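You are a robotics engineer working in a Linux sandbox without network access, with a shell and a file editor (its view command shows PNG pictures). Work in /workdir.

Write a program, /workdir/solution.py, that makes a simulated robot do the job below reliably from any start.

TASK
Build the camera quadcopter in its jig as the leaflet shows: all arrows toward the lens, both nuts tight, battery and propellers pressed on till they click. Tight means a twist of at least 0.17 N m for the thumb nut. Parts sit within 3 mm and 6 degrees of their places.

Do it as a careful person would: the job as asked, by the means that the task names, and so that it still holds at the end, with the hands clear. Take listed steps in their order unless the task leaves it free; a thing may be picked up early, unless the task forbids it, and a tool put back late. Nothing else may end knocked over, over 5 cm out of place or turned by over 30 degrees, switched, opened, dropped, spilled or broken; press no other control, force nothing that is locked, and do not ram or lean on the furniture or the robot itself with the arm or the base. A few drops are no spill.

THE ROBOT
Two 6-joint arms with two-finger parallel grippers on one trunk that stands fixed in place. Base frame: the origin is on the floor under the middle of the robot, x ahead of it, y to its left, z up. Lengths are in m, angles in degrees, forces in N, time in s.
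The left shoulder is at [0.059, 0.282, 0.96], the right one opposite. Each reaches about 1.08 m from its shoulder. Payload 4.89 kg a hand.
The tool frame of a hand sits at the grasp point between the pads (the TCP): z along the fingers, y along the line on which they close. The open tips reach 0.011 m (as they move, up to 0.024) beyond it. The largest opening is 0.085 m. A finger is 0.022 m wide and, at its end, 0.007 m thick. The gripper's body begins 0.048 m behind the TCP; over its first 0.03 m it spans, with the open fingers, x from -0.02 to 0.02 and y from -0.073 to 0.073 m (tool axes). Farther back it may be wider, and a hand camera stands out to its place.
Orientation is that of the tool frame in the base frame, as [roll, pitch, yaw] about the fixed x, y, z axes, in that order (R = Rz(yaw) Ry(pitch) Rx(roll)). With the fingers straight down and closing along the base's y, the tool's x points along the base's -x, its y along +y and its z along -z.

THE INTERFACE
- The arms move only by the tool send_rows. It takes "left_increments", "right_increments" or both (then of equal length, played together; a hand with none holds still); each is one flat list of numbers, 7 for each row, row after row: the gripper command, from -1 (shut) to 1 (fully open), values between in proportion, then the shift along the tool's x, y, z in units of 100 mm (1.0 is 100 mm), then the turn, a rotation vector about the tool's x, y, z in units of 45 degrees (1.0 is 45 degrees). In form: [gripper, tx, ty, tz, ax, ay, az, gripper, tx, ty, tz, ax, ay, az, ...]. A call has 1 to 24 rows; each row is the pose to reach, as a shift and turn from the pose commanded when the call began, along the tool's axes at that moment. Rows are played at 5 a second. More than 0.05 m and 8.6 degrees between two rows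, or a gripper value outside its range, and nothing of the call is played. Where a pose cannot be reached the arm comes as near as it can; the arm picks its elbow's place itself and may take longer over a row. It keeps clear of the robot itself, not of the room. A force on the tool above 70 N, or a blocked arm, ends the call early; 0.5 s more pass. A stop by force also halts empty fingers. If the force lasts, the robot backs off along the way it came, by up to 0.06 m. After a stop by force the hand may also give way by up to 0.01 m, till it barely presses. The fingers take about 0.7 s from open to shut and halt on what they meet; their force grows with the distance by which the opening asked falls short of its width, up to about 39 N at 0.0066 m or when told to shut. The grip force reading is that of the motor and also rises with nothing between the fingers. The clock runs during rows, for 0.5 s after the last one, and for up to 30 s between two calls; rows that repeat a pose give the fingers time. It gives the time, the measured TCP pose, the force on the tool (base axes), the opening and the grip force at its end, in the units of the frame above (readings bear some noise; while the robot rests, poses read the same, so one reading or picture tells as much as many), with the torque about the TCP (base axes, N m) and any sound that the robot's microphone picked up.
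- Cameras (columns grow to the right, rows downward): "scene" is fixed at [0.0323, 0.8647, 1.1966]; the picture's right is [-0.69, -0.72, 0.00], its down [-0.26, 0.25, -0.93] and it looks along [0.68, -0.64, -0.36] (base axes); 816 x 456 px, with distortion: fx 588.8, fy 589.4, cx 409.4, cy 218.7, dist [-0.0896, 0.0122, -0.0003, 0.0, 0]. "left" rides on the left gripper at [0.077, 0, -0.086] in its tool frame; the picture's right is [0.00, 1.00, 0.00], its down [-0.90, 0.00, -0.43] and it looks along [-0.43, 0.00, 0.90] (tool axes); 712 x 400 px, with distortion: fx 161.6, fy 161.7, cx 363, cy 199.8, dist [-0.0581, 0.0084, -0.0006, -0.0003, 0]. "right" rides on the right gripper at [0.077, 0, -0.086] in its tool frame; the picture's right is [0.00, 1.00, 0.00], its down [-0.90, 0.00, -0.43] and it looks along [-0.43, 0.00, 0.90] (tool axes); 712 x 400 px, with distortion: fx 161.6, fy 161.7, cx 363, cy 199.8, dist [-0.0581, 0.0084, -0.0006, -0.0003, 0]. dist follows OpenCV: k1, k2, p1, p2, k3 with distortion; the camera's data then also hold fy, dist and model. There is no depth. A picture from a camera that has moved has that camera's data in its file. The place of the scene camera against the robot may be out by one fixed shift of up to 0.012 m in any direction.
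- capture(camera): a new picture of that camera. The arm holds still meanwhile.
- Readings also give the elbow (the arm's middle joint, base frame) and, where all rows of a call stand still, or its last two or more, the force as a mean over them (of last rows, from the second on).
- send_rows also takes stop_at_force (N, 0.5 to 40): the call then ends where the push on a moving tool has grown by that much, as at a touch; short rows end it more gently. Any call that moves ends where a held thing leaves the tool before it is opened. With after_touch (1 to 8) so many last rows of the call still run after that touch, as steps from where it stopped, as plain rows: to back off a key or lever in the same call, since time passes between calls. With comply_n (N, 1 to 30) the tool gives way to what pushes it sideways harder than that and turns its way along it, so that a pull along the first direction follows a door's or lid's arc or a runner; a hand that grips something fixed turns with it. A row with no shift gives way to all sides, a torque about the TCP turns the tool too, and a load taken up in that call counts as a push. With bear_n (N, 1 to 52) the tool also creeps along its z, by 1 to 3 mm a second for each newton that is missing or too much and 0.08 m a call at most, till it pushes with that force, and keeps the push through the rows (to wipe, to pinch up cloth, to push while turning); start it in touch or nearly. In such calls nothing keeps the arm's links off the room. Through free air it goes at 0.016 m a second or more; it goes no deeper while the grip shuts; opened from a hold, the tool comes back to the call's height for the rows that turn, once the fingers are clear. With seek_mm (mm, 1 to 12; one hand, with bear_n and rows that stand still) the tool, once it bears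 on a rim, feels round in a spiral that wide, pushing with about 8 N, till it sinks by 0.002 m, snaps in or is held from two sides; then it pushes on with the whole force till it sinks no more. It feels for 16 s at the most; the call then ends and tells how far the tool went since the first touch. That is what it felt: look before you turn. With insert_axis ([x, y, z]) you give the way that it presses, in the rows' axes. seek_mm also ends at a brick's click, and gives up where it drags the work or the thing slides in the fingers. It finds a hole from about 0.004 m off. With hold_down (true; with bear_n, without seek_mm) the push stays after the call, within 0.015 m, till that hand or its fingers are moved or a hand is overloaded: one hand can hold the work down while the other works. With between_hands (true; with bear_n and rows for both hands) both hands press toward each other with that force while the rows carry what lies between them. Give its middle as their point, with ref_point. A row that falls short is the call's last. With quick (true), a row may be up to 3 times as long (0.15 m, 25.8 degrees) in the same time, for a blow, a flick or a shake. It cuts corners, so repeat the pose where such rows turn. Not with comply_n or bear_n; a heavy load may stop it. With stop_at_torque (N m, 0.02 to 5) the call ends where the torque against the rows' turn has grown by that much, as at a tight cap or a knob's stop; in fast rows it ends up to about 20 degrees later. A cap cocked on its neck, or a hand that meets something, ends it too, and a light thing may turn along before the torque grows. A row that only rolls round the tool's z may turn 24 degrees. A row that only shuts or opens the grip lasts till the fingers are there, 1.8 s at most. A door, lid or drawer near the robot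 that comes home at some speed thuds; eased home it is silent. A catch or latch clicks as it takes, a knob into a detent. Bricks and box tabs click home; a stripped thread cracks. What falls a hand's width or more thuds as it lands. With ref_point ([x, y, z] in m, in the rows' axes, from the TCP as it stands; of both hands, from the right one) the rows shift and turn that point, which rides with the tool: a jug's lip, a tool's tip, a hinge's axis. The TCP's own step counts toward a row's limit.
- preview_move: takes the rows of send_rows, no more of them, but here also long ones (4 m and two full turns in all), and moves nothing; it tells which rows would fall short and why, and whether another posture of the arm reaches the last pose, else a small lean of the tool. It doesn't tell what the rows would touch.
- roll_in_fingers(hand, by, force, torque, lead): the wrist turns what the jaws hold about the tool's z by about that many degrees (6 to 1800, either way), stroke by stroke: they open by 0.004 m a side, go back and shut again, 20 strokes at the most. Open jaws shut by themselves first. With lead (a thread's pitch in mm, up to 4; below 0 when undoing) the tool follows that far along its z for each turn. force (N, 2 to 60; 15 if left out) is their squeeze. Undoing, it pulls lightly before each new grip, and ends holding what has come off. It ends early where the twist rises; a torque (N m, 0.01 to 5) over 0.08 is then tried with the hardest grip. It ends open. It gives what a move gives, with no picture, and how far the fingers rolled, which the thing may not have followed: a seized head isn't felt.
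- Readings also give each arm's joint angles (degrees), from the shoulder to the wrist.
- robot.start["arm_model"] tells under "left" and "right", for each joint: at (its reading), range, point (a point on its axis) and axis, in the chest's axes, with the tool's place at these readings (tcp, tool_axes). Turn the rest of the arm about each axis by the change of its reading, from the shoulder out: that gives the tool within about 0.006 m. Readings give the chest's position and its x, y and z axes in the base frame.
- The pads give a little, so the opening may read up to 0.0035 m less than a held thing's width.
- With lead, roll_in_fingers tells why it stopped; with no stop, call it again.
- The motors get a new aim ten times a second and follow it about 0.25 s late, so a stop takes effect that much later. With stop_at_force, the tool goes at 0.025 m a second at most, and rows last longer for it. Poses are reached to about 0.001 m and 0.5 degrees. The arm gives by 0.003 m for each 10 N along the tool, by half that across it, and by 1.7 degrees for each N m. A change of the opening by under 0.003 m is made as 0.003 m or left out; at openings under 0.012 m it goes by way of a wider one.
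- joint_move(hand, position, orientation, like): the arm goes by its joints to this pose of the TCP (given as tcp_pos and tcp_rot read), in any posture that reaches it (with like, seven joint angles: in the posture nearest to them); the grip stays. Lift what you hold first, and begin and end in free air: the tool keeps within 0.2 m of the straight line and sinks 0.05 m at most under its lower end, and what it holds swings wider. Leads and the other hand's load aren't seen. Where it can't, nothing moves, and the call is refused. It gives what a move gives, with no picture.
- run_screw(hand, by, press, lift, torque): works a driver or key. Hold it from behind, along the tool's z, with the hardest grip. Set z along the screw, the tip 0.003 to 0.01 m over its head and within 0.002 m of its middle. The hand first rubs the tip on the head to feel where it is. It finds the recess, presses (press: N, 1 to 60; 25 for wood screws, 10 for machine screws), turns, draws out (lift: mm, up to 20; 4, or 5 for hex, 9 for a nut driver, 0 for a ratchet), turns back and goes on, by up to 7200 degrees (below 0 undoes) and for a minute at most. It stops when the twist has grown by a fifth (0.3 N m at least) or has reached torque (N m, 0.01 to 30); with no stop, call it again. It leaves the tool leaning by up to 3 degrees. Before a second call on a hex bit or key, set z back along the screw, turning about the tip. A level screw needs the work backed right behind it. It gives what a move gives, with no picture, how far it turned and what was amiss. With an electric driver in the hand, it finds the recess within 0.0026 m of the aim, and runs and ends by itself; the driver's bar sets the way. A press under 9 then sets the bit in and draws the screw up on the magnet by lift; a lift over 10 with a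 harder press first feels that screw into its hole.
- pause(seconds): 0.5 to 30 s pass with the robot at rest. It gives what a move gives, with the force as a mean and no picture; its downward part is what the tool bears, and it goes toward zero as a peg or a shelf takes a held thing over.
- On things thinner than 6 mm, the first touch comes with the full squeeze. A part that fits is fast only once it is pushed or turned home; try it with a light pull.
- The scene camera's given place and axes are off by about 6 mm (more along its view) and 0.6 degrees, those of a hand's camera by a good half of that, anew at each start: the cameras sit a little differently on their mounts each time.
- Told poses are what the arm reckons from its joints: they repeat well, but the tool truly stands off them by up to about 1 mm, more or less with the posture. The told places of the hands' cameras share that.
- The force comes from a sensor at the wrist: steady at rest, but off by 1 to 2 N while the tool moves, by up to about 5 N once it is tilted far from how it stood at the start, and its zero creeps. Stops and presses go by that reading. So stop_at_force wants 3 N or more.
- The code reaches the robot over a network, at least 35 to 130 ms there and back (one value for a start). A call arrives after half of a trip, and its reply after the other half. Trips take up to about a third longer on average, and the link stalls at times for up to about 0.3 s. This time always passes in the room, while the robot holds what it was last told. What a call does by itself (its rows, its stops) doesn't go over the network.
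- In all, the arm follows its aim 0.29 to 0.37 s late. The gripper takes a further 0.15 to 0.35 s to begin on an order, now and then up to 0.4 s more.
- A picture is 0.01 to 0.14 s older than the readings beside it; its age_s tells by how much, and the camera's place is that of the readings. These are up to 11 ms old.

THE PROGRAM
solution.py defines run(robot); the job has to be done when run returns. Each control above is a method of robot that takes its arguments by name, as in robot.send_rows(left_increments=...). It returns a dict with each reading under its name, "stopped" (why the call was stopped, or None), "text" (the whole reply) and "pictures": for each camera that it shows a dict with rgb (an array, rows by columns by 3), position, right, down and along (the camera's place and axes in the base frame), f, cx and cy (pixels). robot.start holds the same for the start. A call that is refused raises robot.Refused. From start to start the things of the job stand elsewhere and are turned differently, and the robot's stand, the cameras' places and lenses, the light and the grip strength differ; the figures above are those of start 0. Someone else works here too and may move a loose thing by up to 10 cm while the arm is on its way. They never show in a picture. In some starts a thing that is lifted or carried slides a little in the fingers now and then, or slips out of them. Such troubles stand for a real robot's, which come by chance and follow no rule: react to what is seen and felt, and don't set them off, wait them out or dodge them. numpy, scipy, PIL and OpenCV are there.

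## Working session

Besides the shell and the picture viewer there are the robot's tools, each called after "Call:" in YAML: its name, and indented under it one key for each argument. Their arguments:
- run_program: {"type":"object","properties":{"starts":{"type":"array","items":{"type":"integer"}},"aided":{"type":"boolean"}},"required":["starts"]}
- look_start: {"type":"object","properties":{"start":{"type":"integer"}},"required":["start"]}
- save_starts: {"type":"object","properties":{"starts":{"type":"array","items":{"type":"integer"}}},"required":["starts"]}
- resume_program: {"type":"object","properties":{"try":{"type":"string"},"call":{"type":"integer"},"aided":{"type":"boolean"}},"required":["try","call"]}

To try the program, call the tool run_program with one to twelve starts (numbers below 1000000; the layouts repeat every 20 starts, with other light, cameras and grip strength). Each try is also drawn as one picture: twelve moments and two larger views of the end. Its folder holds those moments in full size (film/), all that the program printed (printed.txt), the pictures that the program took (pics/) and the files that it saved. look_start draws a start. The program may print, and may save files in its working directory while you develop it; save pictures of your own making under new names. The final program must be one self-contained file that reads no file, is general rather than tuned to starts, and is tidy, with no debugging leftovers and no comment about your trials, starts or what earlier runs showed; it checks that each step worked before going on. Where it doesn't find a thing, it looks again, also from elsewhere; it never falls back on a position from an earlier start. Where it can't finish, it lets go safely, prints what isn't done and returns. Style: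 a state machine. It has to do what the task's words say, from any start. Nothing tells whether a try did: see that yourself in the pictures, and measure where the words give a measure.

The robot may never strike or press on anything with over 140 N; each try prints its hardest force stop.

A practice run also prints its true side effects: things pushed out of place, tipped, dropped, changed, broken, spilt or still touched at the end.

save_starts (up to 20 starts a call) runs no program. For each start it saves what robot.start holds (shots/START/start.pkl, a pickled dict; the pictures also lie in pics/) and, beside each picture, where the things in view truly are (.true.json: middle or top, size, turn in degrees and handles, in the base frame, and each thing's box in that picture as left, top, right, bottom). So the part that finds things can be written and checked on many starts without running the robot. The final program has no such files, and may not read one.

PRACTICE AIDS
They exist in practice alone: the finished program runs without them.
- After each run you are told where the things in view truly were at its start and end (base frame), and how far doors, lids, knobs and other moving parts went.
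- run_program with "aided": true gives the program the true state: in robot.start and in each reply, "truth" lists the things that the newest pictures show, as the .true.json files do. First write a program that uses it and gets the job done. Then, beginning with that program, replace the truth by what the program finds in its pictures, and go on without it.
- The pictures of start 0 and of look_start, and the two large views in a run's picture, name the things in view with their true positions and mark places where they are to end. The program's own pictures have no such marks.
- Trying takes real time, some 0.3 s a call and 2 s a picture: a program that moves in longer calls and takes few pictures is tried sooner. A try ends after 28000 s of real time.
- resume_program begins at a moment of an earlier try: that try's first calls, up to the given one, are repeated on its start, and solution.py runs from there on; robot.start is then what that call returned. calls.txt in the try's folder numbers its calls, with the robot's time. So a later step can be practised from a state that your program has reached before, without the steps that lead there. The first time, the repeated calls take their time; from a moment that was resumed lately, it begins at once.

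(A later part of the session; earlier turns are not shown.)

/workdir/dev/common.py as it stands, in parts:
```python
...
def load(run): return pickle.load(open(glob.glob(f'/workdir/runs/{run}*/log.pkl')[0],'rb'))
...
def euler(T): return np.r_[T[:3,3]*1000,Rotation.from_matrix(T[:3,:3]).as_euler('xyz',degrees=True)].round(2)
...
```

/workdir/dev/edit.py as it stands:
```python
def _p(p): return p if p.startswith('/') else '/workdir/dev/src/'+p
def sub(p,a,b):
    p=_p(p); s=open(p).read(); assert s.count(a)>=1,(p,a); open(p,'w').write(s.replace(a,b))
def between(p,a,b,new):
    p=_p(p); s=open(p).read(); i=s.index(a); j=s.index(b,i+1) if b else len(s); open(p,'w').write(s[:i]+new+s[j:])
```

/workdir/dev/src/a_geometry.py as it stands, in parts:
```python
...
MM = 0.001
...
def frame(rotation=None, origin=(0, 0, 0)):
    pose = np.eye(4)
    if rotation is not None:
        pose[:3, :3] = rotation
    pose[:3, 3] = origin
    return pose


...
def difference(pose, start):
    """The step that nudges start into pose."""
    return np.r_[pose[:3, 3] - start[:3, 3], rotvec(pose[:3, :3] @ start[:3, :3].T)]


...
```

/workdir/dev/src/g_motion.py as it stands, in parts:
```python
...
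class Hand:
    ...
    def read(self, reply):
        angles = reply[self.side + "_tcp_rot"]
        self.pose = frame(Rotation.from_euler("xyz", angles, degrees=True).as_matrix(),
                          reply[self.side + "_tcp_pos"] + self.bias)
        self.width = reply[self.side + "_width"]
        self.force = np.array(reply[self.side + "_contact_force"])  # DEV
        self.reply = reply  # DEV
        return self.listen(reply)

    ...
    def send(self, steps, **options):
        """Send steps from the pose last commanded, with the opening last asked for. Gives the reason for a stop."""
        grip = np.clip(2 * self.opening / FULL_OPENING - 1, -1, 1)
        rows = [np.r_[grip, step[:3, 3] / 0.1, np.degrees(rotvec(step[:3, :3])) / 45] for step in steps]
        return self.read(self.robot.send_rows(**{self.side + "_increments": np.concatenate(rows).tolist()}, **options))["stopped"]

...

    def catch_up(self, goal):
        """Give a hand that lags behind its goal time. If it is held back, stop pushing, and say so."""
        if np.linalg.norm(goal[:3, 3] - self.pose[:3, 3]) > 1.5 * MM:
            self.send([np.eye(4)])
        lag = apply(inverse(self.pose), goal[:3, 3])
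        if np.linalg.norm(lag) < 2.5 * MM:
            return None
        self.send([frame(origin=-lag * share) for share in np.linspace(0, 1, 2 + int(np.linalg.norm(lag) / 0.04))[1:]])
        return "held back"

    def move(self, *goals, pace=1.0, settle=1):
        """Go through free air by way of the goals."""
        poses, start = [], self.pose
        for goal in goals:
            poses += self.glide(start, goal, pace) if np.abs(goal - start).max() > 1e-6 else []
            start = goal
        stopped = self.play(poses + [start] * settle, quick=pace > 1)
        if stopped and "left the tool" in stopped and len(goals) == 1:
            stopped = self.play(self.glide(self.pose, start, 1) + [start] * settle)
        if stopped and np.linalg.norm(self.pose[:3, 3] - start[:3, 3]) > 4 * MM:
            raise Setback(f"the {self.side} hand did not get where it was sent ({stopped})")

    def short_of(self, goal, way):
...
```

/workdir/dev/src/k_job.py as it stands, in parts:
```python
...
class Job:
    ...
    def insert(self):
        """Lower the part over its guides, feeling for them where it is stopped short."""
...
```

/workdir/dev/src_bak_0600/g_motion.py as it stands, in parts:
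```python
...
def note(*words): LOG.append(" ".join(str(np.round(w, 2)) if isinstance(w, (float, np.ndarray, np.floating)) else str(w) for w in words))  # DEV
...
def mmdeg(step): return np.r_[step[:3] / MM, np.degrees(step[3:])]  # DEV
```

```bash
cd /workdir && sed -n '258,268p;460,468p;603,610p' runs/015_start87/calls.txt | tr '\n' ';'; echo; cat > /tmp/t4.py <<'E'
import sys; sys.path[:0]=['/workdir/dev']
from common import *
R=load('015_start87')
last={}
for i,c in enumerate(R):
    if i and R[i-1]['side']!=c['side']: print(i,R[i-1]['side'],R[i-1]['tag'],euler(R[i-1]['tool']).round().tolist(),'->',c['side'],c['tag'][0])
E
python /tmp/t4.py | head -24; sed -n '/CHECKPOINT 262/,/CHECKPOINT 27/p' runs/015_start87/log.txt | cut -c1-200
```

```text
258 394.6 s capture;259 396.4 s send_rows;260 396.5 s capture;261 398.7 s send_rows;262 398.9 s capture;263 407.6 s send_rows;264 412.2 s send_rows;265 413.1 s send_rows;266 414.1 s send_rows;267 415.7 s pause;268 416.9 s send_rows;460 720.9 s send_rows;461 721.0 s capture;462 723.7 s send_rows;463 723.8 s capture;464 727.7 s send_rows;465 728.6 s send_rows;466 729.6 s send_rows;467 731.2 s pause;468 734.9 s send_rows;603 1157.5 s send_rows;604 1157.7 s capture;605 1159.5 s send_rows;606 1163.2 s send_rows;607 1164.1 s send_rows;608 1165.1 s send_rows;609 1166.7 s pause;610 1168.1 s send_rows;
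1 left ['survey', None] [650.0, 190.0, 1020.0, -180.0, 12.0, -180.0] -> right survey
2 right ['survey', None] [649.0, -190.0, 1020.0, -180.0, 12.0, -180.0] -> left survey
16 left ['survey', None] [923.0, 164.0, 868.0, 180.0, 0.0, -60.0] -> right survey
30 right ['survey', None] [922.0, -164.0, 868.0, 180.0, -0.0, 60.0] -> left survey
31 left ['survey', None] [650.0, 190.0, 1021.0, -180.0, 12.0, -180.0] -> right survey
32 right ['survey', None] [649.0, -190.0, 1018.0, -180.0, 12.0, -180.0] -> left survey
46 left ['survey', None] [922.0, 164.0, 854.0, -180.0, 0.0, -60.0] -> right survey
47 right ['survey', None] [650.0, -190.0, 1018.0, -180.0, 12.0, 180.0] -> left survey
62 left ['survey', None] [923.0, 164.0, 853.0, 180.0, 0.0, -60.0] -> right survey
63 right ['survey', None] [650.0, -191.0, 1019.0, 180.0, 12.0, 180.0] -> left survey
78 left ['survey', None] [923.0, 164.0, 853.0, -180.0, 0.0, -60.0] -> right survey
92 right ['survey', None] [923.0, -162.0, 852.0, -180.0, -0.0, 60.0] -> left survey
101 left ['examine', None] [931.0, 253.0, 801.0, -180.0, 0.0, 162.0] -> right inspect
105 right ['set_down', 'spacer sleeve'] [661.0, 183.0, 796.0, 180.0, 0.0, -150.0] -> left inspect
112 left ['verify', 'motor arm'] [830.0, -43.0, 847.0, 180.0, 0.0, -135.0] -> right inspect
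119 right ['verify', 'motor arm'] [884.0, -97.0, 849.0, -180.0, 0.0, 135.0] -> left inspect
133 left ['verify', 'motor arm'] [774.0, 98.0, 849.0, 180.0, 1.0, -45.0] -> right inspect
162 right ['verify', 'flight controller'] [885.0, -29.0, 848.0, -180.0, 12.0, -180.0] -> left inspect
169 left ['verify', 'spacer sleeve'] [887.0, 35.0, 823.0, -179.0, 0.0, -140.0] -> right inspect
186 right ['verify', 'top deck'] [858.0, -29.0, 871.0, 180.0, 0.0, 180.0] -> left inspect
193 left ['verify', 'thumb nut'] [831.0, -5.0, 859.0, 177.0, -1.0, 44.0] -> right inspect
197 right ['set_down', 'thumb nut'] [676.0, -140.0, 795.0, 180.0, 24.0, -180.0] -> left inspect
204 left ['verify', 'thumb nut'] [807.0, -45.0, 847.0, -180.0, 1.0, 152.0] -> right inspect
215 right ['verify', 'battery'] [867.0, -29.0, 865.0, 180.0, -0.0, 180.0] -> left inspect
CHECKPOINT 262 seated 0
choose spacer sleeve relay right 4.16 0 [ 0.8  -0.07  0.76] [0.66 0.18 0.77] tilts [0. 0. 0. 0.]
== inspect t=399 call=262 cpu=33
SETBACK the right hand did not get where it was sent (held back)
== recover t=414 call=266 cpu=33
   > 267 pause {'seconds': 1} 
== choose t=417 call=268 cpu=33
CHECKPOINT 268 seated 0
choose spacer sleeve relay right 4.16 0 [ 0.8  -0.07  0.76] [0.66 0.18 0.77] tilts [0. 0. 0. 0.]
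== inspect t=417 call=268 cpu=33
remeasure spacer sleeve 2 [0.75] [-0.36 -0.73  0.56 -0.62  0.35 -0.38] 0.39
== choose t=421 call=272 cpu=33
choose spacer sleeve relay right 2.16 0 [ 0.8  -0.07  0.76] [0.66 0.18 0.77] tilts [0. 0. 0. 0.]
== take t=421 call=272 cpu=33
down [ 0.93 -0.16 -0.62 -0.04  0.24  0.01] [-0.4  0.1  0.3]
shut 12.9 12.7 [-0.4  0.2  0.3] 38.7
hold [-0.08 -0.26 -0.03 -0.    0.01  0.  ] sight [-0.19 -0.3   0.07  0.01  0.24  0.  ] 0.75
== set_down t=429 call=277 cpu=33
slide [ 0.18  0.05 -0.3  -0.03 -0.42 -0.  ] px 0.1 [0.87 0.71 0.36 0.72 0.71 0.36 0.73 0.71 0.67]
   > 280 send_rows {'stop_at_force': 3.5} stopped in row 14 (right hand): F
set [ 0.31 -0.41  0.63 -0.18  0.32  0.1 ] [0.  0.2 0.3]
== choose t=438 call=282 cpu=33
CHECKPOINT 282 seated 0
choose motor arm fit left 2.67 0 [0.7  0.46 0.76] [ 0.77 -0.06  0.78] tilts [0. 0. 0. 0.]
== inspect t=438 call=282 cpu=34
remeasure motor arm 2 [0.7] [-0.24 -0.38 -0.02  0.   -0.   -0.34] 0.0
== choose t=448 call=287 cpu=34
choose motor arm fit left 0.67 0 [0.7  0.46 0.76] [ 0.77 -0.06  0.78] tilts [0. 0. 0. 0.]
== take t=448 call=287 cpu=34
down [0.59 0.35 0.36 0.   0.   0.01] [-0.3  0.4  0.9]
shut 15.8 15.8 [-0.4 -0.1  1.2] 39.5
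hold [-0.05 -0.19 -0.05  0.   -0.05  0.33] sight [ 0.49 -0.29 -0.89  0.   -0.07  0.32] 0.65
== aim t=456 call=292 cpu=34
slide [ 0.03  0.01 -0.15 -0.    0.1  -0.03] px 0.11 [0.6  0.5  0.24 0.29 0.3  0.32 0.32 0.31 0.29]
seat [ 0.85  0.33 -0.03 -0.    0.    0.05] 0.59
== insert t=463 call=296 cpu=35
   > 298 send_rows {'stop_at_force': 4} stopped in row 12 (left hand): F
felt [ 0.62  0.52 -0.43  0.1   0.17  0.09] [-1.   0.1  0.7]
== release t=468 call=298 cpu=35
== verify t=471 call=300 cpu=35
seat [ 0.16 -0.08 -0.01 -0.    0.   -0.11] 0.61
verify [ 0.57  0.53 -0.02 -0.05 -1.23  0.39] 0.43
== record t=475 call=304 cpu=35
== choose t=475 call=304 cpu=35
CHECKPOINT 304 seated 1
choose motor arm fit right 4.43 0 [0.71 0.07 0.76] [ 0.89 -0.06  0.78] tilts [0. 0. 0. 0.]
== inspect t=475 call=304 cpu=35
remeasure motor arm 2 [0.63] [-0.23  0.41 -0.02  0.    0.   -0.14] 0.0
== choose t=486 call=310 cpu=35
choose motor arm fit right 2.31 0 [0.71 0.07 0.76] [ 0.89 -0.06  0.78] tilts [0. 0. 0. 0.]
== take t=486 call=310 cpu=36
down [ 0.24  0.03  0.14 -0.13  0.18  0.07] [ 0.3  0.  -0.1]
shut 15.8 15.8 [-0.2  0.  -0.3] 38.8
hold [-0.02 -0.18 -0.01  0.    0.    0.04] sight [-0.41 -0.22 -1.47  0.   -1.14  0.06] 0.56
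== aim t=494 call=315 cpu=36
slide [-0.01 -0.07  0.17  0.   -0.41  0.03] px 0.19 [0.54 0.45 0.45 0.41 0.42 0.23 0.42 0.42 0.42]
seat [-0.14 -0.27  0.58  0.   -0.    0.14] 0.51
== insert t=500 call=319 cpu=36
   > 321 send_rows {'stop_at_force': 4} stopped in row 12 (right hand): F
felt [-0.95 -0.02 -0.68 -0.07  0.22 -0.11] [-0.5 -0.2  0.1]
== release t=504 call=321 cpu=36
== verify t=507 call=323 cpu=36
seat [-0.55  0.14  0.35  0.   -0.    0.12] 0.51
verify [-0.6  -0.69  0.49  0.43 -0.44  0.08] 0.44
== record t=512 call=327 cpu=37
== choose t=512 call=327 cpu=37
CHECKPOINT 327 seated 2
choose motor arm fit left 3.17 0 [0.74 0.24 0.76] [0.89 0.06 0.78] tilts [0. 0. 0. 0.]
== inspect t=512 call=327 cpu=37
remeasure motor arm 2 [0.7] [ 0.17  0.29 -0.02 -0.    0.   -0.08] 0.0
== choose t=520 call=332 cpu=37
choose motor arm fit left 1.17 0 [0.74 0.24 0.76] [0.89 0.06 0.78] tilts [0. 0. 0. 0.]
== take t=520 call=332 cpu=37
down [-0.16 -0.06  0.56  0.09  0.11  0.13] [-1.2 -0.5  1.1]
shut 15.8 15.8 [-1.  -0.2  1.2] 39.3
hold [-0.11 -0.09 -0.02  0.   -0.   -0.01] sight [-0.32 -0.12 -0.52  0.   -0.31  0.03] 0.59
== aim t=528 call=337 cpu=37
slide [-0.18  0.    0.25  0.   -0.17  0.06] px 0.09 [0.53 0.44 0.44 0.39 0.4  0.42 0.42 0.42 0.42]
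seat [-0.05  0.55  0.16 -0.    0.    0.03] 0.45
== insert t=533 call=341 cpu=37
   > 343 send_rows {'stop_at_force': 4} stopped in row 12 (left hand): F
felt [-0.35 -0.03 -0.04  0.14  0.14  0.04] [-0.3  0.3  1.6]
== release t=538 call=343 cpu=37
== verify t=540 call=345 cpu=37
seat [0.01 0.47 0.18 0.   0.   0.08] 0.44
verify [-0.33  0.45  0.15 -0.77 -0.01 -0.3 ] 0.41
== record t=544 call=349 cpu=38
== choose t=544 call=349 cpu=38
CHECKPOINT 349 seated 3
choose motor arm fit left 3.3 0 [0.74 0.35 0.76] [0.77 0.06 0.78] tilts [0. 0. 0. 0.]
== inspect t=544 call=349 cpu=38
remeasure motor arm 2 [0.71] [ 0.07  0.13 -0.02  0.    0.   -0.15] 0.0
== choose t=550 call=353 cpu=38
choose motor arm fit left 1.3 0 [0.74 0.35 0.76] [0.77 0.06 0.78] tilts [0. 0. 0. 0.]
== take t=550 call=353 cpu=38
down [-0.25 -0.53 -0.34 -0.   -0.   -0.14] [-1.   0.1  1.3]
shut 15.8 15.8 [-0.6  0.   1.7] 38.9
hold [-0.07 -0.13 -0.02  0.   -0.    0.01] sight [-0.09 -0.17 -0.2   0.01 -0.25  0.06] 0.56
== aim t=557 call=358 cpu=38
slide [-0.43 -0.05  0.51  0.    1.15  0.05] px 1.04 [0.58 0.49 0.48 0.4  0.42 0.24 0.48 0.48 0.48]
seat [-0.32 -0.06  0.24  0.    0.   -0.02] 0.46
== insert t=565 call=362 cpu=39
   > 364 send_rows {'stop_at_force': 4} stopped in row 12 (left hand): F
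felt [ 0.78  0.13 -0.03 -0.1  -0.39 -0.09] [-0.7  0.1  1.6]
== release t=571 call=364 cpu=39
== verify t=574 call=366 cpu=39
seat [-0.02 -0.4   0.14 -0.    0.   -0.07] 0.64
verify [ 0.02  0.71 -0.06 -0.6  -0.26 -0.1 ] 0.45
== record t=577 call=370 cpu=39
== choose t=577 call=370 cpu=39
CHECKPOINT 370 seated 4
choose clamp plate fit right 3.04 0 [ 0.85 -0.4   0.76] [0.83 0.   0.79] tilts [5. 0. 5. 0.]
== inspect t=577 call=370 cpu=39
remeasure clamp plate 3 [0.78] [-0.28 -0.38  1.61  0.66 -0.04 -0.13] 4.98
remeasure speed controller 3 [0.72, 0.61, 0.6, 0.74] [-1.270e+00 -6.700e-01 -2.000e-02  0.000e+00  0.000e+00 -9.078e+01] 0.0
== choose t=589 call=378 cpu=39
choose clamp plate fit right 0.78 0 [ 0.85 -0.4   0.76] [0.83 0.   0.78] tilts [5. 0. 5. 0.]
== take t=589 call=378 cpu=39
down [ 0.55  0.84  0.01  0.15  0.07 -0.1 ] [-0.3  0.3 -0.1]
shut 56.1 56.2 [-0.9  0.   2.6] 38.4
hold [ 0.11 -0.26 -0.38 -0.22 -0.24  0.07] sight [ 0.19 -0.33 -0.68 -0.25 -0.08  0.07] 0.66
== aim t=598 call=383 cpu=39
slide [-0.02  0.07 -0.22 -0.02  0.1   0.07] px 0.22 [0.64 0.53 0.52 0.53 0.37 0.33 0.48 0.53 0.37]
seat [-0.67 -0.41  0.28 -0.    0.    0.14] 0.64
== insert t=603 call=387 cpu=40
   > 389 send_rows {'stop_at_force': 4} stopped in row 13 (right hand): F
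felt [ 2.90e-01  7.20e-01  3.46e+01 -8.00e-02  1.00e-02  1.60e-01] [ 0.1 -0.5  0.1]
   > 390 send_rows {'bear_n': 8, 'seek_mm': 3} the right tool went since the first touch: [-0.0005, -0.0015, -0.033] | stopped in row 3 (right hand): it sank and bears again, or is held from two sides
sought [ 0.09 -0.68  1.4  -0.28  0.51  0.46] [-0.2 -0.1  0.8]
   > 391 send_rows {'stop_at_force': 4} stopped in row 3 (right hand): F
felt [-0.01 -0.68  1.4  -0.28  0.51  0.46] [ 0.1 -0.4  0.5]
== release t=615 call=391 cpu=40
== verify t=617 call=393 cpu=40
seat [-0.35 -0.44  0.43 -0.   -0.    0.1 ] 0.71
verify [ 0.08 -0.84  1.11  0.27  0.28  0.32] 0.6
== record t=621 call=397 cpu=40
== choose t=621 call=397 cpu=40
CHECKPOINT 397 seated 5
choose speed controller fit right 3.29 0 [ 0.79 -0.4   0.74] [0.83 0.   0.79] tilts [0. 0. 0. 0.]
== inspect t=621 call=397 cpu=40
remeasure speed controller 2 [0.61, 0.47, 0.51, 0.47] [ 0.04  0.04 -0.   -0.   -0.    0.55] 0.0
== choose t=628 call=401 cpu=40
choose speed controller fit right 1.29 0 [ 0.79 -0.4   0.74] [0.83 0.   0.79] tilts [0. 0. 0. 0.]
== take t=628 call=401 cpu=40
down [ 0.47 -0.21  0.18  0.2   0.1   0.05] [-0.2 -0.5 -0.4]
shut 40.3 40.2 [-0.2 -0.6 -0.4] 38.4
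hold [-0.19 -0.13 -0.08 -0.   -0.01  0.03] sight [ 0.34 -0.26 -1.27 -0.01  0.6   0.08] 0.65
== aim t=635 call=406 cpu=41
slide [-0.01 -0.01 -0.05 -0.01  0.23  0.03] px 0.06 [0.82 0.69 0.68 0.68 0.68 0.12 0.68 0.69 0.69]
seat [-0.49 -0.69  0.03  0.   -0.    0.42] 0.6
== insert t=645 call=411 cpu=41
   > 413 send_rows {'stop_at_force': 4} stopped in row 20 (right hand): F
felt [0.26 0.17 0.55 0.11 0.   0.12] [-0.2 -0.5  0.2]
== release t=651 call=413 cpu=41
== verify t=654 call=415 cpu=41
seat [-0.8  -0.64  0.11  0.   -0.    0.48] 0.47
verify [ 0.64 -0.36  1.52 -0.37  0.2   0.06] 0.84
== record t=658 call=419 cpu=42
== choose t=658 call=419 cpu=42
CHECKPOINT 419 seated 6
choose flight camera fit right 2.43 0 [ 0.69 -0.14  0.75] [0.76 0.   0.81] tilts [0. 0. 0. 0.]
== inspect t=658 call=419 cpu=42
remeasure flight camera 2 [0.68, 0.37, 0.46, 0.38] [ 0.41  0.08 -0.02 -0.    0.   -0.11] 0.0
== choose t=663 call=423 cpu=42
choose flight camera fit right 0.43 0 [ 0.69 -0.14  0.75] [0.76 0.   0.81] tilts [0. 0. 0. 0.]
== take t=663 call=423 cpu=42
down [ 0.38 -0.4  -0.13 -0.1  -0.01 -0.02] [-0.1 -0.6  0.1]
shut 20.1 19.6 [-0.5 -0.5  0.4] 39.2
hold [-0.31 -0.24 -0.1  -0.    0.    0.03] sight [-0.47 -0.27 -0.57 -0.01  1.14  0.05] 0.52
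== aim t=670 call=428 cpu=42
slide [-0.44 -0.02  0.56  0.    0.77 -0.01] px 0.23 [0.45 0.38 0.21 0.34 0.35 0.16 0.35 0.36 0.11]
seat [-0.2  -1.3   0.14  0.    0.    0.1 ] 0.53
== insert t=677 call=432 cpu=43
   > 434 send_rows {'stop_at_force': 4} stopped in row 11 (right hand): F
felt [-0.5   0.17 -1.34  0.1   0.    0.03] [-0.3 -0.1  1.1]
== release t=682 call=434 cpu=43
== verify t=685 call=436 cpu=43
seat [ 0.05 -1.35  0.17  0.    0.    0.23] 0.57
verify [ 0.19  0.14  1.02  0.34 -0.14 -1.08] 0.56
== record t=689 call=440 cpu=43
== choose t=689 call=440 cpu=43
CHECKPOINT 440 seated 7
choose flight controller fit right 4.41 12 [ 0.98 -0.36  0.74] [0.83 0.   0.81] tilts [ 0.  0. 12. 12.]
== inspect t=689 call=440 cpu=43
remeasure flight controller 2 [0.58, 0.44, 0.47, 0.44] [ 0.09 -0.23 -0.02  0.   -0.   -0.3 ] 0.0
== choose t=695 call=445 cpu=43
choose flight controller fit right 2.41 12 [ 0.98 -0.36  0.74] [0.83 0.   0.81] tilts [ 0.  0. 12. 12.]
== take t=695 call=445 cpu=43
down [ 0.05  0.3  -0.65 -0.03 -0.22  0.07] [-0.5 -0.6 -0.7]
shut 40.3 40.2 [-0.6 -0.5 -0.6] 39.1
hold [-0.24 -0.18 -0.07  0.    0.01 -0.03] sight [ 0.05 -0.25 -1.47 -0.03  0.37  0.08] 0.71
== aim t=703 call=450 cpu=43
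slide [ 0.06 -0.02 -0.06 -0.01  0.05  0.06] px 0.04 [0.78 0.63 0.56 0.63 0.6  0.31 0.65 0.64 0.39]
seat [ 0.1  -0.82  0.22  0.    0.    0.45] 0.45
== insert t=710 call=455 cpu=44
   > 457 send_rows {'stop_at_force': 4} stopped in row 14 (right hand): F
felt [ 0.27 -0.57  0.09  0.09  0.01 -0.03] [-0.6 -0.7 -0.2]
== release t=715 call=457 cpu=44
== verify t=719 call=459 cpu=44
seat [-0.13 -0.43  0.33  0.   -0.    0.21] 0.56
verify [ 0.03 -1.03  1.61  1.25 -0.02  0.09] 0.65
== record t=724 call=463 cpu=44
== choose t=724 call=463 cpu=44
CHECKPOINT 463 seated 8
choose spacer sleeve fit left 3.33 0 [0.66 0.18 0.75] [0.87 0.   0.81] tilts [0. 0. 0. 0.]
== inspect t=724 call=463 cpu=44
SETBACK the right hand did not get where it was sent (held back)
== recover t=730 call=466 cpu=44
   > 467 pause {'seconds': 1} 
== choose t=731 call=467 cpu=44
CHECKPOINT 467 seated 8
choose spacer sleeve fit left 3.33 0 [0.66 0.18 0.75] [0.87 0.   0.81] tilts [0. 0. 0. 0.]
== inspect t=731 call=467 cpu=44
remeasure spacer sleeve 2 [0.75] [ 0.23 -0.54  0.   -0.    0.   -0.01] 0.0
== choose t=737 call=471 cpu=44
choose spacer sleeve fit left 1.33 0 [0.66 0.18 0.75] [0.87 0.   0.81] tilts [0. 0. 0. 0.]
== take t=737 call=471 cpu=44
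down [ 0.23 -0.15  0.7   0.1  -0.02  0.01] [-1.  -0.7  0.6]
shut 12.9 12.7 [-0.7 -0.5  0.6] 39.2
hold [-0.25 -0.18 -0.09 -0.01  0.01  0.  ] sight [ 0.38 -0.29 -1.38 -0.05 -0.29  0.  ] 0.7
== aim t=744 call=476 cpu=44
slide [ 0.44  0.   -0.66 -0.02 -0.58 -0.  ] px 0.12 [0.95 0.79 0.21 0.79 0.79 0.39 0.79 0.77 0.15]
seat [ 0.18 -0.73  0.11  0.    0.    0.05] 0.57
== insert t=749 call=480 cpu=45
   > 483 send_rows {'stop_at_force': 4} stopped in row 9 (left hand): F
felt [ 0.12  0.07 -0.01 -0.53 -0.01 -0.09] [0.1 0.2 0.8]
== release t=759 call=483 cpu=45
== verify t=762 call=485 cpu=45
seat [ 0.45 -1.02  0.17  0.    0.   -0.08] 0.45
verify [-0.62  0.34  0.97  1.13  0.44  0.14] 0.68
== record t=766 call=489 cpu=45
== choose t=766 call=489 cpu=45
< truncated lines 258-348 >
...03  0.  ] 0.68
== aim t=904 call=568 cpu=49
slide [ 0.42  0.04 -0.44  0.   -0.06  0.  ] px 0.16 [0.97 0.81 0.8  0.74 0.72 0.7  0.78 0.79 0.79]
seat [ 0.92 -0.11  0.14 -0.    0.   -0.34] 0.57
== insert t=909 call=572 cpu=49
   > 574 send_rows {'stop_at_force': 4} stopped in row 9 (left hand): F
felt [-0.29 -0.17  5.6   0.06 -0.13  0.1 ] [0.6 0.3 1. ]
== screw t=914 call=574 cpu=49
   > 575 roll_in_fingers {'hand': 'left', 'by': 420, 'lead': 1, 'torque': 0.26} fingers rolled: 420.0 | strokes: 4
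rolled [-5.6   3.3   4.76] 37.0 [-0.3 -0.3  0.7] 176.02
   > 577 roll_in_fingers {'hand': 'left', 'by': 420, 'lead': 1, 'torque': 0.26} fingers rolled: 420.0 | strokes: 4
rolled [-5.3   3.2  -1.44] 36.0 [-0.2  0.2  0.5] 176.47
   > 579 roll_in_fingers {'hand': 'left', 'by': 420, 'lead': 1, 'torque': 0.26} fingers rolled: 420.0 | strokes: 4
rolled [-5.9   3.   -1.04] 36.0 [-0.5  0.5  0.5] 176.4
   > 581 roll_in_fingers {'hand': 'left', 'by': 420, 'lead': 1, 'torque': 0.26} fingers rolled: 420.0 | strokes: 4
rolled [-6.3   3.8  -0.74] 36.0 [-0.2 -0.3  0.1] 176.42
   > 583 roll_in_fingers {'hand': 'left', 'by': 420, 'lead': 1, 'torque': 0.26} fingers rolled: 420.0 | strokes: 4
rolled [-5.3   3.5  -0.44] 36.0 [ 0.1 -0.5  0.8] 176.36
   > 585 roll_in_fingers {'hand': 'left', 'by': 420, 'lead': 1, 'torque': 0.26} fingers rolled: 180.0 | strokes: 5 | stopped: the twist at the wrist rose to the torque asked for
rolled [-6.1   2.6   0.66] 36.0 [ 0.1 -0.1  1.1] 176.63
   > 587 roll_in_fingers {'hand': 'left', 'by': 420, 'lead': 1, 'torque': 0.26} fingers rolled: 1.0 | strokes: 2 | stopped: the twist at the wrist rose to the torque asked for
rolled [-3.8   3.8   0.06] 36.0 [0.5 0.3 1.1] 177.36
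== release t=1134 call=587 cpu=49
== verify t=1137 call=589 cpu=49
seat [ 0.46  0.79  0.02 -0.    0.    0.07] 0.51
verify [ 0.32 -0.54 -0.48 -1.56 -1.53  0.04] 0.68
== record t=1140 call=593 cpu=50
== choose t=1140 call=593 cpu=50
CHECKPOINT 593 seated 12
choose thumb nut relay right 13.08 24 [ 1.08 -0.4   0.75] [ 0.68 -0.14  0.77] tilts [ 0.  0. 24. 24.]
== inspect t=1140 call=593 cpu=50
remeasure thumb nut 2 [0.71] [ 0.57 -0.73 -0.02 -0.    0.    0.24] 0.0
== choose t=1151 call=600 cpu=50
choose thumb nut relay right 9.09 24 [ 1.08 -0.4   0.75] [ 0.68 -0.14  0.77] tilts [ 0.  0. 24. 24.]
== take t=1151 call=600 cpu=51
down [ 0.32 -0.22 -0.31 -0.05  0.31 -0.02] [-1.2 -1.5 -1.4]
shut 24.8 24.6 [-0.8 -1.6 -1.3] 38.8
hold [-0.37  0.1  -0.11 -0.   -0.    0.  ] sight [-1.18 -0.06  0.16 -0.    0.32  0.01] 0.76
== set_down t=1160 call=605 cpu=51
SETBACK the right hand did not get where it was sent (held back)
== recover t=1165 call=608 cpu=51
   > 609 pause {'seconds': 1} 
== set_down t=1167 call=609 cpu=51
slide [-0.04 -0.12  0.13 -0.   -0.43  0.  ] px 0.17 [1.03 0.85 0.84 0.83 0.81 0.78 0.84 0.85 0.83]
   > 612 send_rows {'stop_at_force': 3.5} stopped in row 13 (right hand): F
set [-0.03  0.3   0.05 -0.36 -0.1   0.13] [-1.5 -1.2 -0.5]
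== choose t=1174 call=614 cpu=51
CHECKPOINT 614 seated 12
choose thumb nut fit left 2.01 0 [ 0.68 -0.14  0.75] [0.79 0.   0.83] tilts [0. 0. 0. 0.]
== inspect t=1174 call=614 cpu=51
remeasure thumb nut 2 [0.74] [-0.61  0.18  0.   -0.   -0.   -4.62] 0.0
== choose t=1187 call=621 cpu=51
choose thumb nut fit left 0.01 0 [ 0.68 -0.14  0.75] [0.79 0.   0.83] tilts [0. 0. 0. 0.]
== take t=1187 call=621 cpu=51
down [ 0.02 -0.08  0.04  0.    0.   -0.28] [ 0.  -0.2  0.9]
shut 24.4 24.6 [ 0.  -0.6  0.8] 38.6
hold [-0.12 -0.16 -0.04 -0.    0.   -0.  ] sight [-1.06 -0.21  0.83 -0.    0.96 -0.  ] 0.7
== aim t=1194 call=626 cpu=51
slide [ 0.63  0.   -0.78 -0.01 -1.11  0.  ] px 0.19 [0.92 0.75 0.75 0.72 0.7  0.67 0.72 0.71 0.68]
seat [ 0.99 -0.4   0.04 -0.    0.    0.24] 0.48
== insert t=1199 call=630 cpu=52
   > 632 send_rows {'stop_at_force': 4} stopped in row 9 (left hand): F
felt [ 0.25  0.03  6.2  -0.25 -0.12 -0.17] [ 0.3 -1.2  1.5]
== screw t=1203 call=632 cpu=52
   > 633 roll_in_fingers {'hand': 'left', 'by': 420, 'lead': 1, 'torque': 0.26} fingers rolled: 420.0 | strokes: 4
rolled [-1.1   0.5   6.07] 37.0 [-0.4 -1.1  0.8] 179.49
   > 635 roll_in_fingers {'hand': 'left', 'by': 420, 'lead': 1, 'torque': 0.26} fingers rolled: 420.0 | strokes: 4
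rolled [-1.8   0.6  -0.93] 36.0 [ 0.1 -0.4  1.1] 179.4
   > 637 roll_in_fingers {'hand': 'left', 'by': 420, 'lead': 1, 'torque': 0.26} fingers rolled: 420.0 | strokes: 4
rolled [-1.2   0.8  -0.93] 36.0 [-0.2 -0.5  1. ] 178.88
   > 639 roll_in_fingers {'hand': 'left', 'by': 420, 'lead': 1, 'torque': 0.26} fingers rolled: 420.0 | strokes: 4
rolled [-1.5   0.5  -0.93] 36.0 [ 0.  -0.3  0.5] 178.65
   > 641 roll_in_fingers {'hand': 'left', 'by': 420, 'lead': 1, 'torque': 0.26} fingers rolled: 420.0 | strokes: 5
rolled [-1.6   0.5  -1.33] 36.0 [-0.4 -0.6  0.9] 178.47
   > 643 roll_in_fingers {'hand': 'left', 'by': 420, 'lead': 1, 'torque': 0.26} fingers rolled: 32.0 | strokes: 3 | stopped: the twist at the wrist rose to the torque asked for
rolled [-0.6   0.2  -0.33] 36.0 [ 0.  -0.2  1.2] 178.57
== release t=1404 call=643 cpu=52
== verify t=1406 call=645 cpu=52
seat [ 0.38  0.53 -0.03 -0.    0.    0.35] 0.56
verify [ 0.35 -0.65  0.9  -2.16 -0.84  0.26] 0.71
== record t=1409 call=649 cpu=52
== choose t=1409 call=649 cpu=52
CHECKPOINT 649 seated 13
choose battery fit right 2.54 0 [ 0.66 -0.34  0.75] [0.83 0.   0.83] tilts [0. 0. 0. 0.]
== inspect t=1409 call=649 cpu=52
remeasure battery 2 [0.48] [ 0.12 -0.02 -0.02  0.   -0.    0.  ] 0.0
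== choose t=1419 call=655 cpu=53
choose battery fit right 0.54 0 [ 0.66 -0.34  0.75] [0.83 0.   0.83] tilts [0. 0. 0. 0.]
== take t=1419 call=655 cpu=53
down [-0.03  0.06 -0.1   0.2  -0.    0.05] [-1.1 -1.4 -1.3]
shut 30.0 29.6 [-0.9 -1.3 -1. ] 39.3
hold [-0.02 -0.14 -0.01 -0.    0.   -0.02] sight [ 0.29 -0.2  -1.38 -0.01  0.35 -0.06] 0.72
== aim t=1426 call=660 cpu=53
SETBACK the right hand did not get where it was sent (held back)
== recover t=1432 call=663 cpu=53
   > 664 pause {'seconds': 1} 
== set_down t=1433 call=664 cpu=53
slide [ 0.13 -0.04 -0.15  0.01  0.1  -0.03] px 0.07 [0.93 0.77 0.63 0.61 0.61 0.6  0.78 0.77 0.76]
   > 667 send_rows {'stop_at_force': 3.5} stopped in row 13 (right hand): F
set [ 0.19  0.26  0.01  0.1  -0.1   0.02] [-0.8 -1.5 -1. ]
== choose t=1442 call=669 cpu=53
CHECKPOINT 669 seated 13
choose battery fit right 2.55 0 [ 0.68 -0.14  0.75] [0.83 0.   0.83] tilts [0. 0. 0. 0.]
== inspect t=1442 call=669 cpu=53
remeasure battery 2 [0.48] [ 0.88  0.16  0.   -0.   -0.   -0.14] 0.0
== choose t=1446 call=673 cpu=53
choose battery fit right 0.55 0 [ 0.68 -0.14  0.75] [0.83 0.   0.83] tilts [0. 0. 0. 0.]
== take t=1446 call=673 cpu=53
down [ 0.46 -0.26  0.    0.    0.1  -0.36] [-0.9 -1.6 -1.1]
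shut 30.0 29.6 [-0.8 -1.1 -0.5] 39.3
hold [-0.14 -0.22 -0.07 -0.   -0.   -0.12] sight [ 0.56 -0.32 -1.33 -0.01  0.57 -0.18] 0.7
== aim t=1454 call=678 cpu=53
slide [ 0.2  -0.05 -0.28 -0.    0.3  -0.03] px 0.11 [0.74 0.61 0.43 0.44 0.44 0.42 0.61 0.61 0.61]
seat [ 0.12 -0.15  0.14 -0.    0.    0.06] 0.53
== insert t=1458 call=682 cpu=54
   > 684 send_rows {'stop_at_force': 11} stopped in row 11 (right hand): F
felt [ 0.5   0.24  3.33 -0.1   0.29  0.13] [-0.7 -1.4  0.2]
== push t=1464 call=684 cpu=54
   > 685 send_rows {'stop_at_force': 26} heard: snap
pushed [ 0.3  -0.06 -0.67  0.    0.19  0.13] 1
== release t=1469 call=687 cpu=54
== verify t=1471 call=689 cpu=54
seat [-0.64 -0.44  0.17  0.    0.    0.08] 0.61
verify [ 0.59  0.25 -0.3   0.13 -0.73  0.03] 0.59
== record t=1474 call=693 cpu=54
== choose t=1474 call=693 cpu=54
CHECKPOINT 693 seated 14
choose orange propeller fit left 2.39 0 [0.77 0.16 0.75] [ 0.75 -0.08  0.81] tilts [0. 0. 0. 0.]
== inspect t=1474 call=693 cpu=54
remeasure orange propeller 2 [0.79] [ 0.18 -0.45 -0.02 -0.    0.    0.18] 0.0
== choose t=1484 call=699 cpu=55
choose orange propeller fit left 0.39 0 [0.77 0.16 0.75] [ 0.75 -0.08  0.81] tilts [0. 0. 0. 0.]
== take t=1484 call=699 cpu=55
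down [ 0.15  0.3  -0.38  0.01 -0.1  -0.1 ] [ 0.  -0.5  0.9]
shut 13.2 14.0 [ 0.3 -0.1  1. ] 38.7
hold [-0.08 -0.1  -0.04  0.   -0.01 -0.33] sight [ 0.15 -0.16 -0.86 -0.   -0.06 -0.3 ] 0.69
== aim t=1492 call=704 cpu=55
slide [ 0.14 -0.05 -0.37 -0.01  0.11 -0.01] px 0.15 [0.96 0.8  0.79 0.79 0.78 0.77 0.8  0.79 0.78]
seat [ 2.62 -2.45  0.02  0.   -0.    1.62] 0.66
== insert t=1497 call=708 cpu=55
   > 710 send_rows {'stop_at_force': 4} stopped in row 16 (left hand): F
felt [ 0.07 -0.05  1.12  0.07  0.07 -0.13] [-0.6 -0.6  1.5]
== push t=1503 call=710 cpu=55
   > 711 send_rows {'stop_at_force': 26} heard: snap
pushed [ 0.67  0.15 -1.08  0.01 -0.15  0.27] 1
== release t=1508 call=713 cpu=55
== verify t=1510 call=715 cpu=55
seat [ 2.78 -2.2  -0.07 -0.    0.    1.92] 0.62
verify [ 0.36 -0.01 -0.16  0.6   0.79 -0.08] 0.78
== record t=1513 call=719 cpu=55
== choose t=1513 call=719 cpu=55
CHECKPOINT 719 seated 15
choose green propeller fit left 6.39 24 [1.   0.38 0.75] [ 0.9  -0.07  0.82] tilts [ 0.  0. 24. 24.]
== inspect t=1513 call=719 cpu=55
remeasure green propeller 2 [0.72] [-0.12  0.27 -0.02 -0.    0.   -0.38] 0.0
== choose t=1520 call=723 cpu=55
choose green propeller fit left 4.38 24 [1.   0.38 0.75] [ 0.9  -0.07  0.82] tilts [ 0.  0. 24. 24.]
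== take t=1520 call=723 cpu=55
down [-0.37 -0.42 -0.08  0.14 -0.14  0.04] [-0.9 -1.1  0.1]
shut 13.5 14.0 [-0.6 -0.8  0.1] 38.6
hold [-0.15 -0.14 -0.04  0.    0.01  0.04] sight [-0.17 -0.18 -0.61  0.    0.24  0.02] 0.64
== aim t=1528 call=728 cpu=56
slide [-0.09 -0.02  0.15  0.02 -0.28  0.06] px 0.12 [0.94 0.78 0.77 0.78 0.77 0.75 0.74 0.76 0.44]
seat [-0.51 -0.02  0.05  0.   -0.   -0.78] 0.63
== insert t=1534 call=732 cpu=56
   > 734 send_rows {'stop_at_force': 4} stopped in row 15 (left hand): F
felt [-0.07 -0.27  1.56 -0.12 -0.   -0.03] [-0.7  0.7  2.5]
== push t=1540 call=734 cpu=56
   > 735 send_rows {'stop_at_force': 26} heard: snap
pushed [ 0.23 -0.27 -0.14 -0.2  -0.21  0.11] 1
== release t=1545 call=737 cpu=56
== verify t=1548 call=739 cpu=56
seat [-0.73 -0.2  -0.01 -0.    0.   -0.58] 0.56
verify [ 0.32 -0.02  0.52  0.4  -0.26 -0.48] 0.75
== record t=1551 call=743 cpu=56
== choose t=1551 call=743 cpu=56
CHECKPOINT 743 seated 16
choose orange propeller relay left 7.62 0 [0.96 0.12 0.75] [0.68 0.1  0.77] tilts [ 0.  0. 15. 15.]
== inspect t=1551 call=743 cpu=58
remeasure orange propeller 2 [0.81] [-0.27  0.32 -0.02 -0.   -0.    0.08] 0.0
== choose t=1557 call=747 cpu=58
choose orange propeller relay left 5.61 0 [0.96 0.12 0.75] [0.68 0.1  0.77] tilts [ 0.  0. 15. 15.]
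== take t=1557 call=747 cpu=59
down [ 0.11  0.18  0.07 -0.03  0.22 -0.17] [ 0.4 -0.5  1.1]
shut 13.9 14.0 [ 0.4 -0.6  1.3] 38.8
hold [-0.31 -0.05 -0.09 -0.01  0.    0.18] sight [-0.25 -0.17 -0.67  0.01 -0.15  0.09] 0.69
== set_down t=1565 call=752 cpu=59
slide [-0.09 -0.06  0.14 -0.01  0.46  0.  ] px 0.1 [0.95 0.78 0.77 0.76 0.73 0.69 0.77 0.77 0.77]
   > 755 send_rows {'stop_at_force': 3.5} stopped in row 14 (left hand): F
set [ 0.08  0.22  0.06 -0.14  0.2  -0.43] [ 0.2 -0.4  1.5]
== choose t=1575 call=757 cpu=59
CHECKPOINT 757 seated 16
choose orange propeller fit left 3.35 0 [0.68 0.1  0.75] [0.91 0.08 0.81] tilts [0. 0. 0. 0.]
== inspect t=1575 call=757 cpu=59
remeasure orange propeller 2 [0.78] [-0.11  0.01 -0.   -0.   -0.   -0.17] 0.0
== choose t=1581 call=761 cpu=59
choose orange propeller fit left 1.35 0 [0.68 0.1  0.75] [0.91 0.08 0.81] tilts [0. 0. 0. 0.]
== take t=1581 call=761 cpu=59
down [-0.18 -0.1   0.32 -0.   -0.2   0.07] [ 0.  -0.8  0.8]
shut 13.5 14.0 [-0.1 -1.2  0.7] 38.5
hold [-0.04 -0.15 -0.01  0.   -0.   -0.21] sight [ 0.07 -0.27 -1.14  0.   -0.13 -0.11] 0.63
== aim t=1588 call=766 cpu=59
slide [ 0.08 -0.   -0.12 -0.01 -0.23  0.01] px 0.1 [0.9  0.74 0.73 0.72 0.71 0.71 0.75 0.74 0.72]
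seat [-2.57  1.81 -0.06 -0.   -0.    2.16] 0.73
== insert t=1596 call=770 cpu=60
   > 772 send_rows {'stop_at_force': 4} stopped in row 16 (left hand): F
felt [-0.26  0.68  0.87  0.   -0.   -0.19] [ 0.  -1.2  1.4]
== push t=1601 call=772 cpu=60
   > 773 send_rows {'stop_at_force': 26} heard: snap
pushed [ 0.44  0.28 -0.53  0.07 -0.07 -0.29] 1
== release t=1606 call=775 cpu=60
== verify t=1609 call=777 cpu=60
seat [-1.91  2.06  0.   -0.   -0.    1.65] 0.45
verify [-0.26 -0.05  1.04 -0.12  0.05  0.31] 0.79
== record t=1613 call=781 cpu=60
== choose t=1613 call=781 cpu=60
CHECKPOINT 781 seated 17
choose green propeller relay left 10.69 0 [0.84 0.17 0.75] [0.67 0.14 0.77] tilts [95. 40.  6. 50.]
== inspect t=1613 call=781 cpu=62
remeasure green propeller 3 [0.72] [ 0.06  0.2  -0.5  -0.16 -1.47 -0.02] 96.6
== choose t=1622 call=787 cpu=63
choose green propeller relay left 10.02 0 [0.84 0.17 0.75] [0.67 0.14 0.77] tilts [97. 40.  8. 50.]
== take t=1622 call=787 cpu=63
down [-0.21  0.01 -0.16  0.15 -0.   -0.03] [-0.7 -0.6  0.8]
shut 12.9 14.0 [-1.4 -0.9  3.6] 38.9
hold [-0.46 -0.15 -0.36 -0.01 -1.32  0.27] sight [-0.36 -0.19 -0.5   0.01 -2.64  0.2 ] 0.73
== set_down t=1630 call=792 cpu=63
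slide [-0.1  -0.12  1.14 -0.18 -0.26  0.52] px 0.91 [0.83 0.7  0.67 0.6  0.6  0.6  0.6  0.61 0.12]
   > 795 send_rows {'stop_at_force': 3.5} stopped in row 14 (left hand): F
set [ 0.45 -0.39  0.82  0.42 -0.01 -0.06] [1.3 0.5 1.2]
== choose t=1640 call=797 cpu=63
CHECKPOINT 797 seated 17
== examine t=1640 call=797 cpu=63
rummage green propeller [(2.78, 0.7, 959, 0), (2.78, 0.7, 959, 0), (2.78, 0.7, 959, 0), (2.78, 0.7, 959, 0)]
examined green propeller [666.1  141.04 745.35] 0.0 0.7 5
== choose t=1651 call=807 cpu=68
CHECKPOINT 807 seated 17
choose green propeller fit left 2.41 0 [0.67 0.14 0.75] [0.75 0.08 0.81] tilts [0. 0. 0. 0.]
== inspect t=1651 call=807 cpu=68
remeasure green propeller 2 [0.75] [-0.39  0.05 -0.   -0.    0.   -0.08] 0.0
== choose t=1661 call=811 cpu=69
choose green propeller fit left 0.41 0 [0.67 0.14 0.75] [0.75 0.08 0.81] tilts [0. 0. 0. 0.]
== take t=1661 call=811 cpu=69
down [ 0.5  -0.19  0.12  0.02  0.4   0.08] [ 0.1 -0.7  0.6]
shut 13.5 14.0 [ 0.  -0.6  0.8] 38.6
hold [-0.08 -0.18 -0.03 -0.   -0.    0.09] sight [ 0.04 -0.21 -1.19 -0.01  0.31  0.13] 0.64
== aim t=1668 call=816 cpu=69
slide [-0.14 -0.01  0.12 -0.   -0.52  0.05] px 0.14 [0.89 0.74 0.72 0.74 0.73 0.72 0.73 0.72 0.7 ]
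seat [-0.35 -0.34 -0.07 -0.   -0.    0.03] 0.63
== insert t=1674 call=820 cpu=69
   > 822 send_rows {'stop_at_force': 4} stopped in row 15 (left hand): F
felt [ 0.63 -0.22  1.29 -0.07 -0.22  0.04] [ 0.1 -0.4  0.8]
== push t=1679 call=822 cpu=69
   > 823 send_rows {'stop_at_force': 26} stopped in row 11 (left hand): F
pushed [ 1.13 -0.52 -1.11 -0.14 -0.43  0.14] 0
== release t=1682 call=823 cpu=69
== verify t=1685 call=825 cpu=69
seat [ 0.86 -0.04 -0.03 -0.   -0.   -1.16] 0.61
verify [-0.07  0.27  1.58 -0.06 -0.08  0.65] 0.69
== press t=1688 call=829 cpu=69
   > 831 send_rows {'stop_at_force': 26} heard: snap | stopped in row 22 (left hand): F
pressed 26 [ 0.81 -0.75  0.03 -0.15 -0.28 -0.18] [-1.6 -0.3  4.9] 1 0.7
== record t=1697 call=832 cpu=69
== choose t=1697 call=832 cpu=69
CHECKPOINT 832 seated 18
== finish t=1697 call=832 cpu=69
```

```bash
cd /workdir && sed -n '/def play/,/def short_of/p' dev/src_bak_0600/g_motion.py; grep -h -o -E "stopped in row [0-9]+ \([a-z]+ hand\): .{0,110}" runs/01[345]*/log.txt | sed 's/stopped in row [0-9]* ([a-z]* hand)//' | sort | uniq -c | sort -rn | head
```

```text
    def play(self, poses, **options):
        """Go through the poses, a row for each. Gives the reason if the hand was stopped or held back."""
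        stopped = None
        while poses and not stopped:
            steps = [inverse(self.pose) @ pose for pose in poses[:24]]
            turns = np.cumsum([np.linalg.norm(difference(b, a)[3:]) for a, b in zip([np.eye(4)] + steps, steps)])
            steps = steps[:max(1, int((np.degrees(turns) < 175).sum()))]
            stopped = self.send(steps, **options)
            lag, poses = apply(inverse(self.pose), poses[len(steps) - 1][:3, 3]), poses[len(steps):]
            if not stopped and "bear_n" not in options and np.linalg.norm(lag) > 2.5 * MM:
                self.send([frame(origin=-lag * share) for share in np.linspace(0, 1, 2 + int(np.linalg.norm(lag) / 0.04))[1:]])
                stopped = "held back"
            if self.load and not self.gripping():
                raise Setback(f"the {self.load.kind.name} slipped out of the fingers")
        return stopped

    def move(self, *goals, pace=1.0, settle=1):
        """Go through free air by way of the goals."""
        poses, start = [], self.pose
        for goal in goals:
            poses += self.glide(start, goal, pace) if np.abs(goal - start).max() > 1e-6 else []
            start = goal
        stopped = self.play(poses + [start] * settle, quick=pace > 1)
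        if stopped and "left the tool" in stopped and len(goals) == 1:
            stopped = self.play(self.glide(self.pose, start, 1) + [start] * settle)
        if stopped and np.linalg.norm(self.pose[:3, 3] - start[:3, 3]) > 4 * MM:
            raise Setback(f"the {self.side} hand did not get where it was sent ({stopped})")

    def short_of(self, goal, way):
    327 : F
     47 : it sank and bears again, or is held from two sides; the commanded pose is now the measured one
      9 : the held thing left the tool; the commanded pose is now the measured one
      4 : the force on the tool passed its limit at 80 N (the readings are from after the stop); the commanded pose is n
      2 : the force on the tool passed its limit at 97 N (the readings are from after the stop); the commanded pose is n
      2 : the force on the tool passed its limit at 95 N (the readings are from after the stop); the commanded pose is n
      2 : the force on the tool passed its limit at 94 N (the readings are from after the stop); the commanded pose is n
      2 : the force on the tool passed its limit at 101 N (the readings are from after the stop); the commanded pose is 
      1 : the held thing left the tool; the commanded pose is now the measured one)
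      1 : the force on the tool passed its limit at 93 N (the readings are from after the stop); the commanded pose is n
```

```bash
cd /workdir && python - <<'E'
import sys; sys.path.insert(0,'/workdir/dev')
from edit import *
between('g_motion.py','    def catch_up(self','    def move(self','''    def catch_up(self, goal):
        """Close the gap that a long move may leave. If the hand is held back instead, stop pushing, and say so."""
        pushed = np.zeros(3)
        for share in (0, 1):
            lag = goal[:3, 3] - self.pose[:3, 3]
            if np.linalg.norm(lag) < 1.8 * MM:
                return None
            note("lag", lag / MM, mmdeg(difference(goal, self.pose))[3:], self.force)  # DEV
            if np.linalg.norm(self.force) < 8:
                pushed += share * lag
                self.nudge(share * lag)
        lag = goal[:3, 3] - self.pose[:3, 3]
        if np.linalg.norm(lag) < 2.5 * MM:
            return None
        self.nudge(-lag - pushed)
        return "held back"

    def nudge(self, shift):
        shares = np.linspace(0, 1, 2 + int(np.linalg.norm(shift) / 0.04))[1:]
        self.send([frame(origin=share * shift @ self.pose[:3, :3]) for share in shares])

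''')
sub('g_motion.py','''_contact_force"])  # DEV''','''_contact_force"])''')
E
grep -l "passed its limit" runs/01[345]*/log.txt; sed -n '/CHECKPOINT 18[0-9]/,/^== record/p' runs/015_start86/log.txt | cut -c1-180 | head -40
```

```text
runs/013_start61/log.txt
runs/013_start62/log.txt
```

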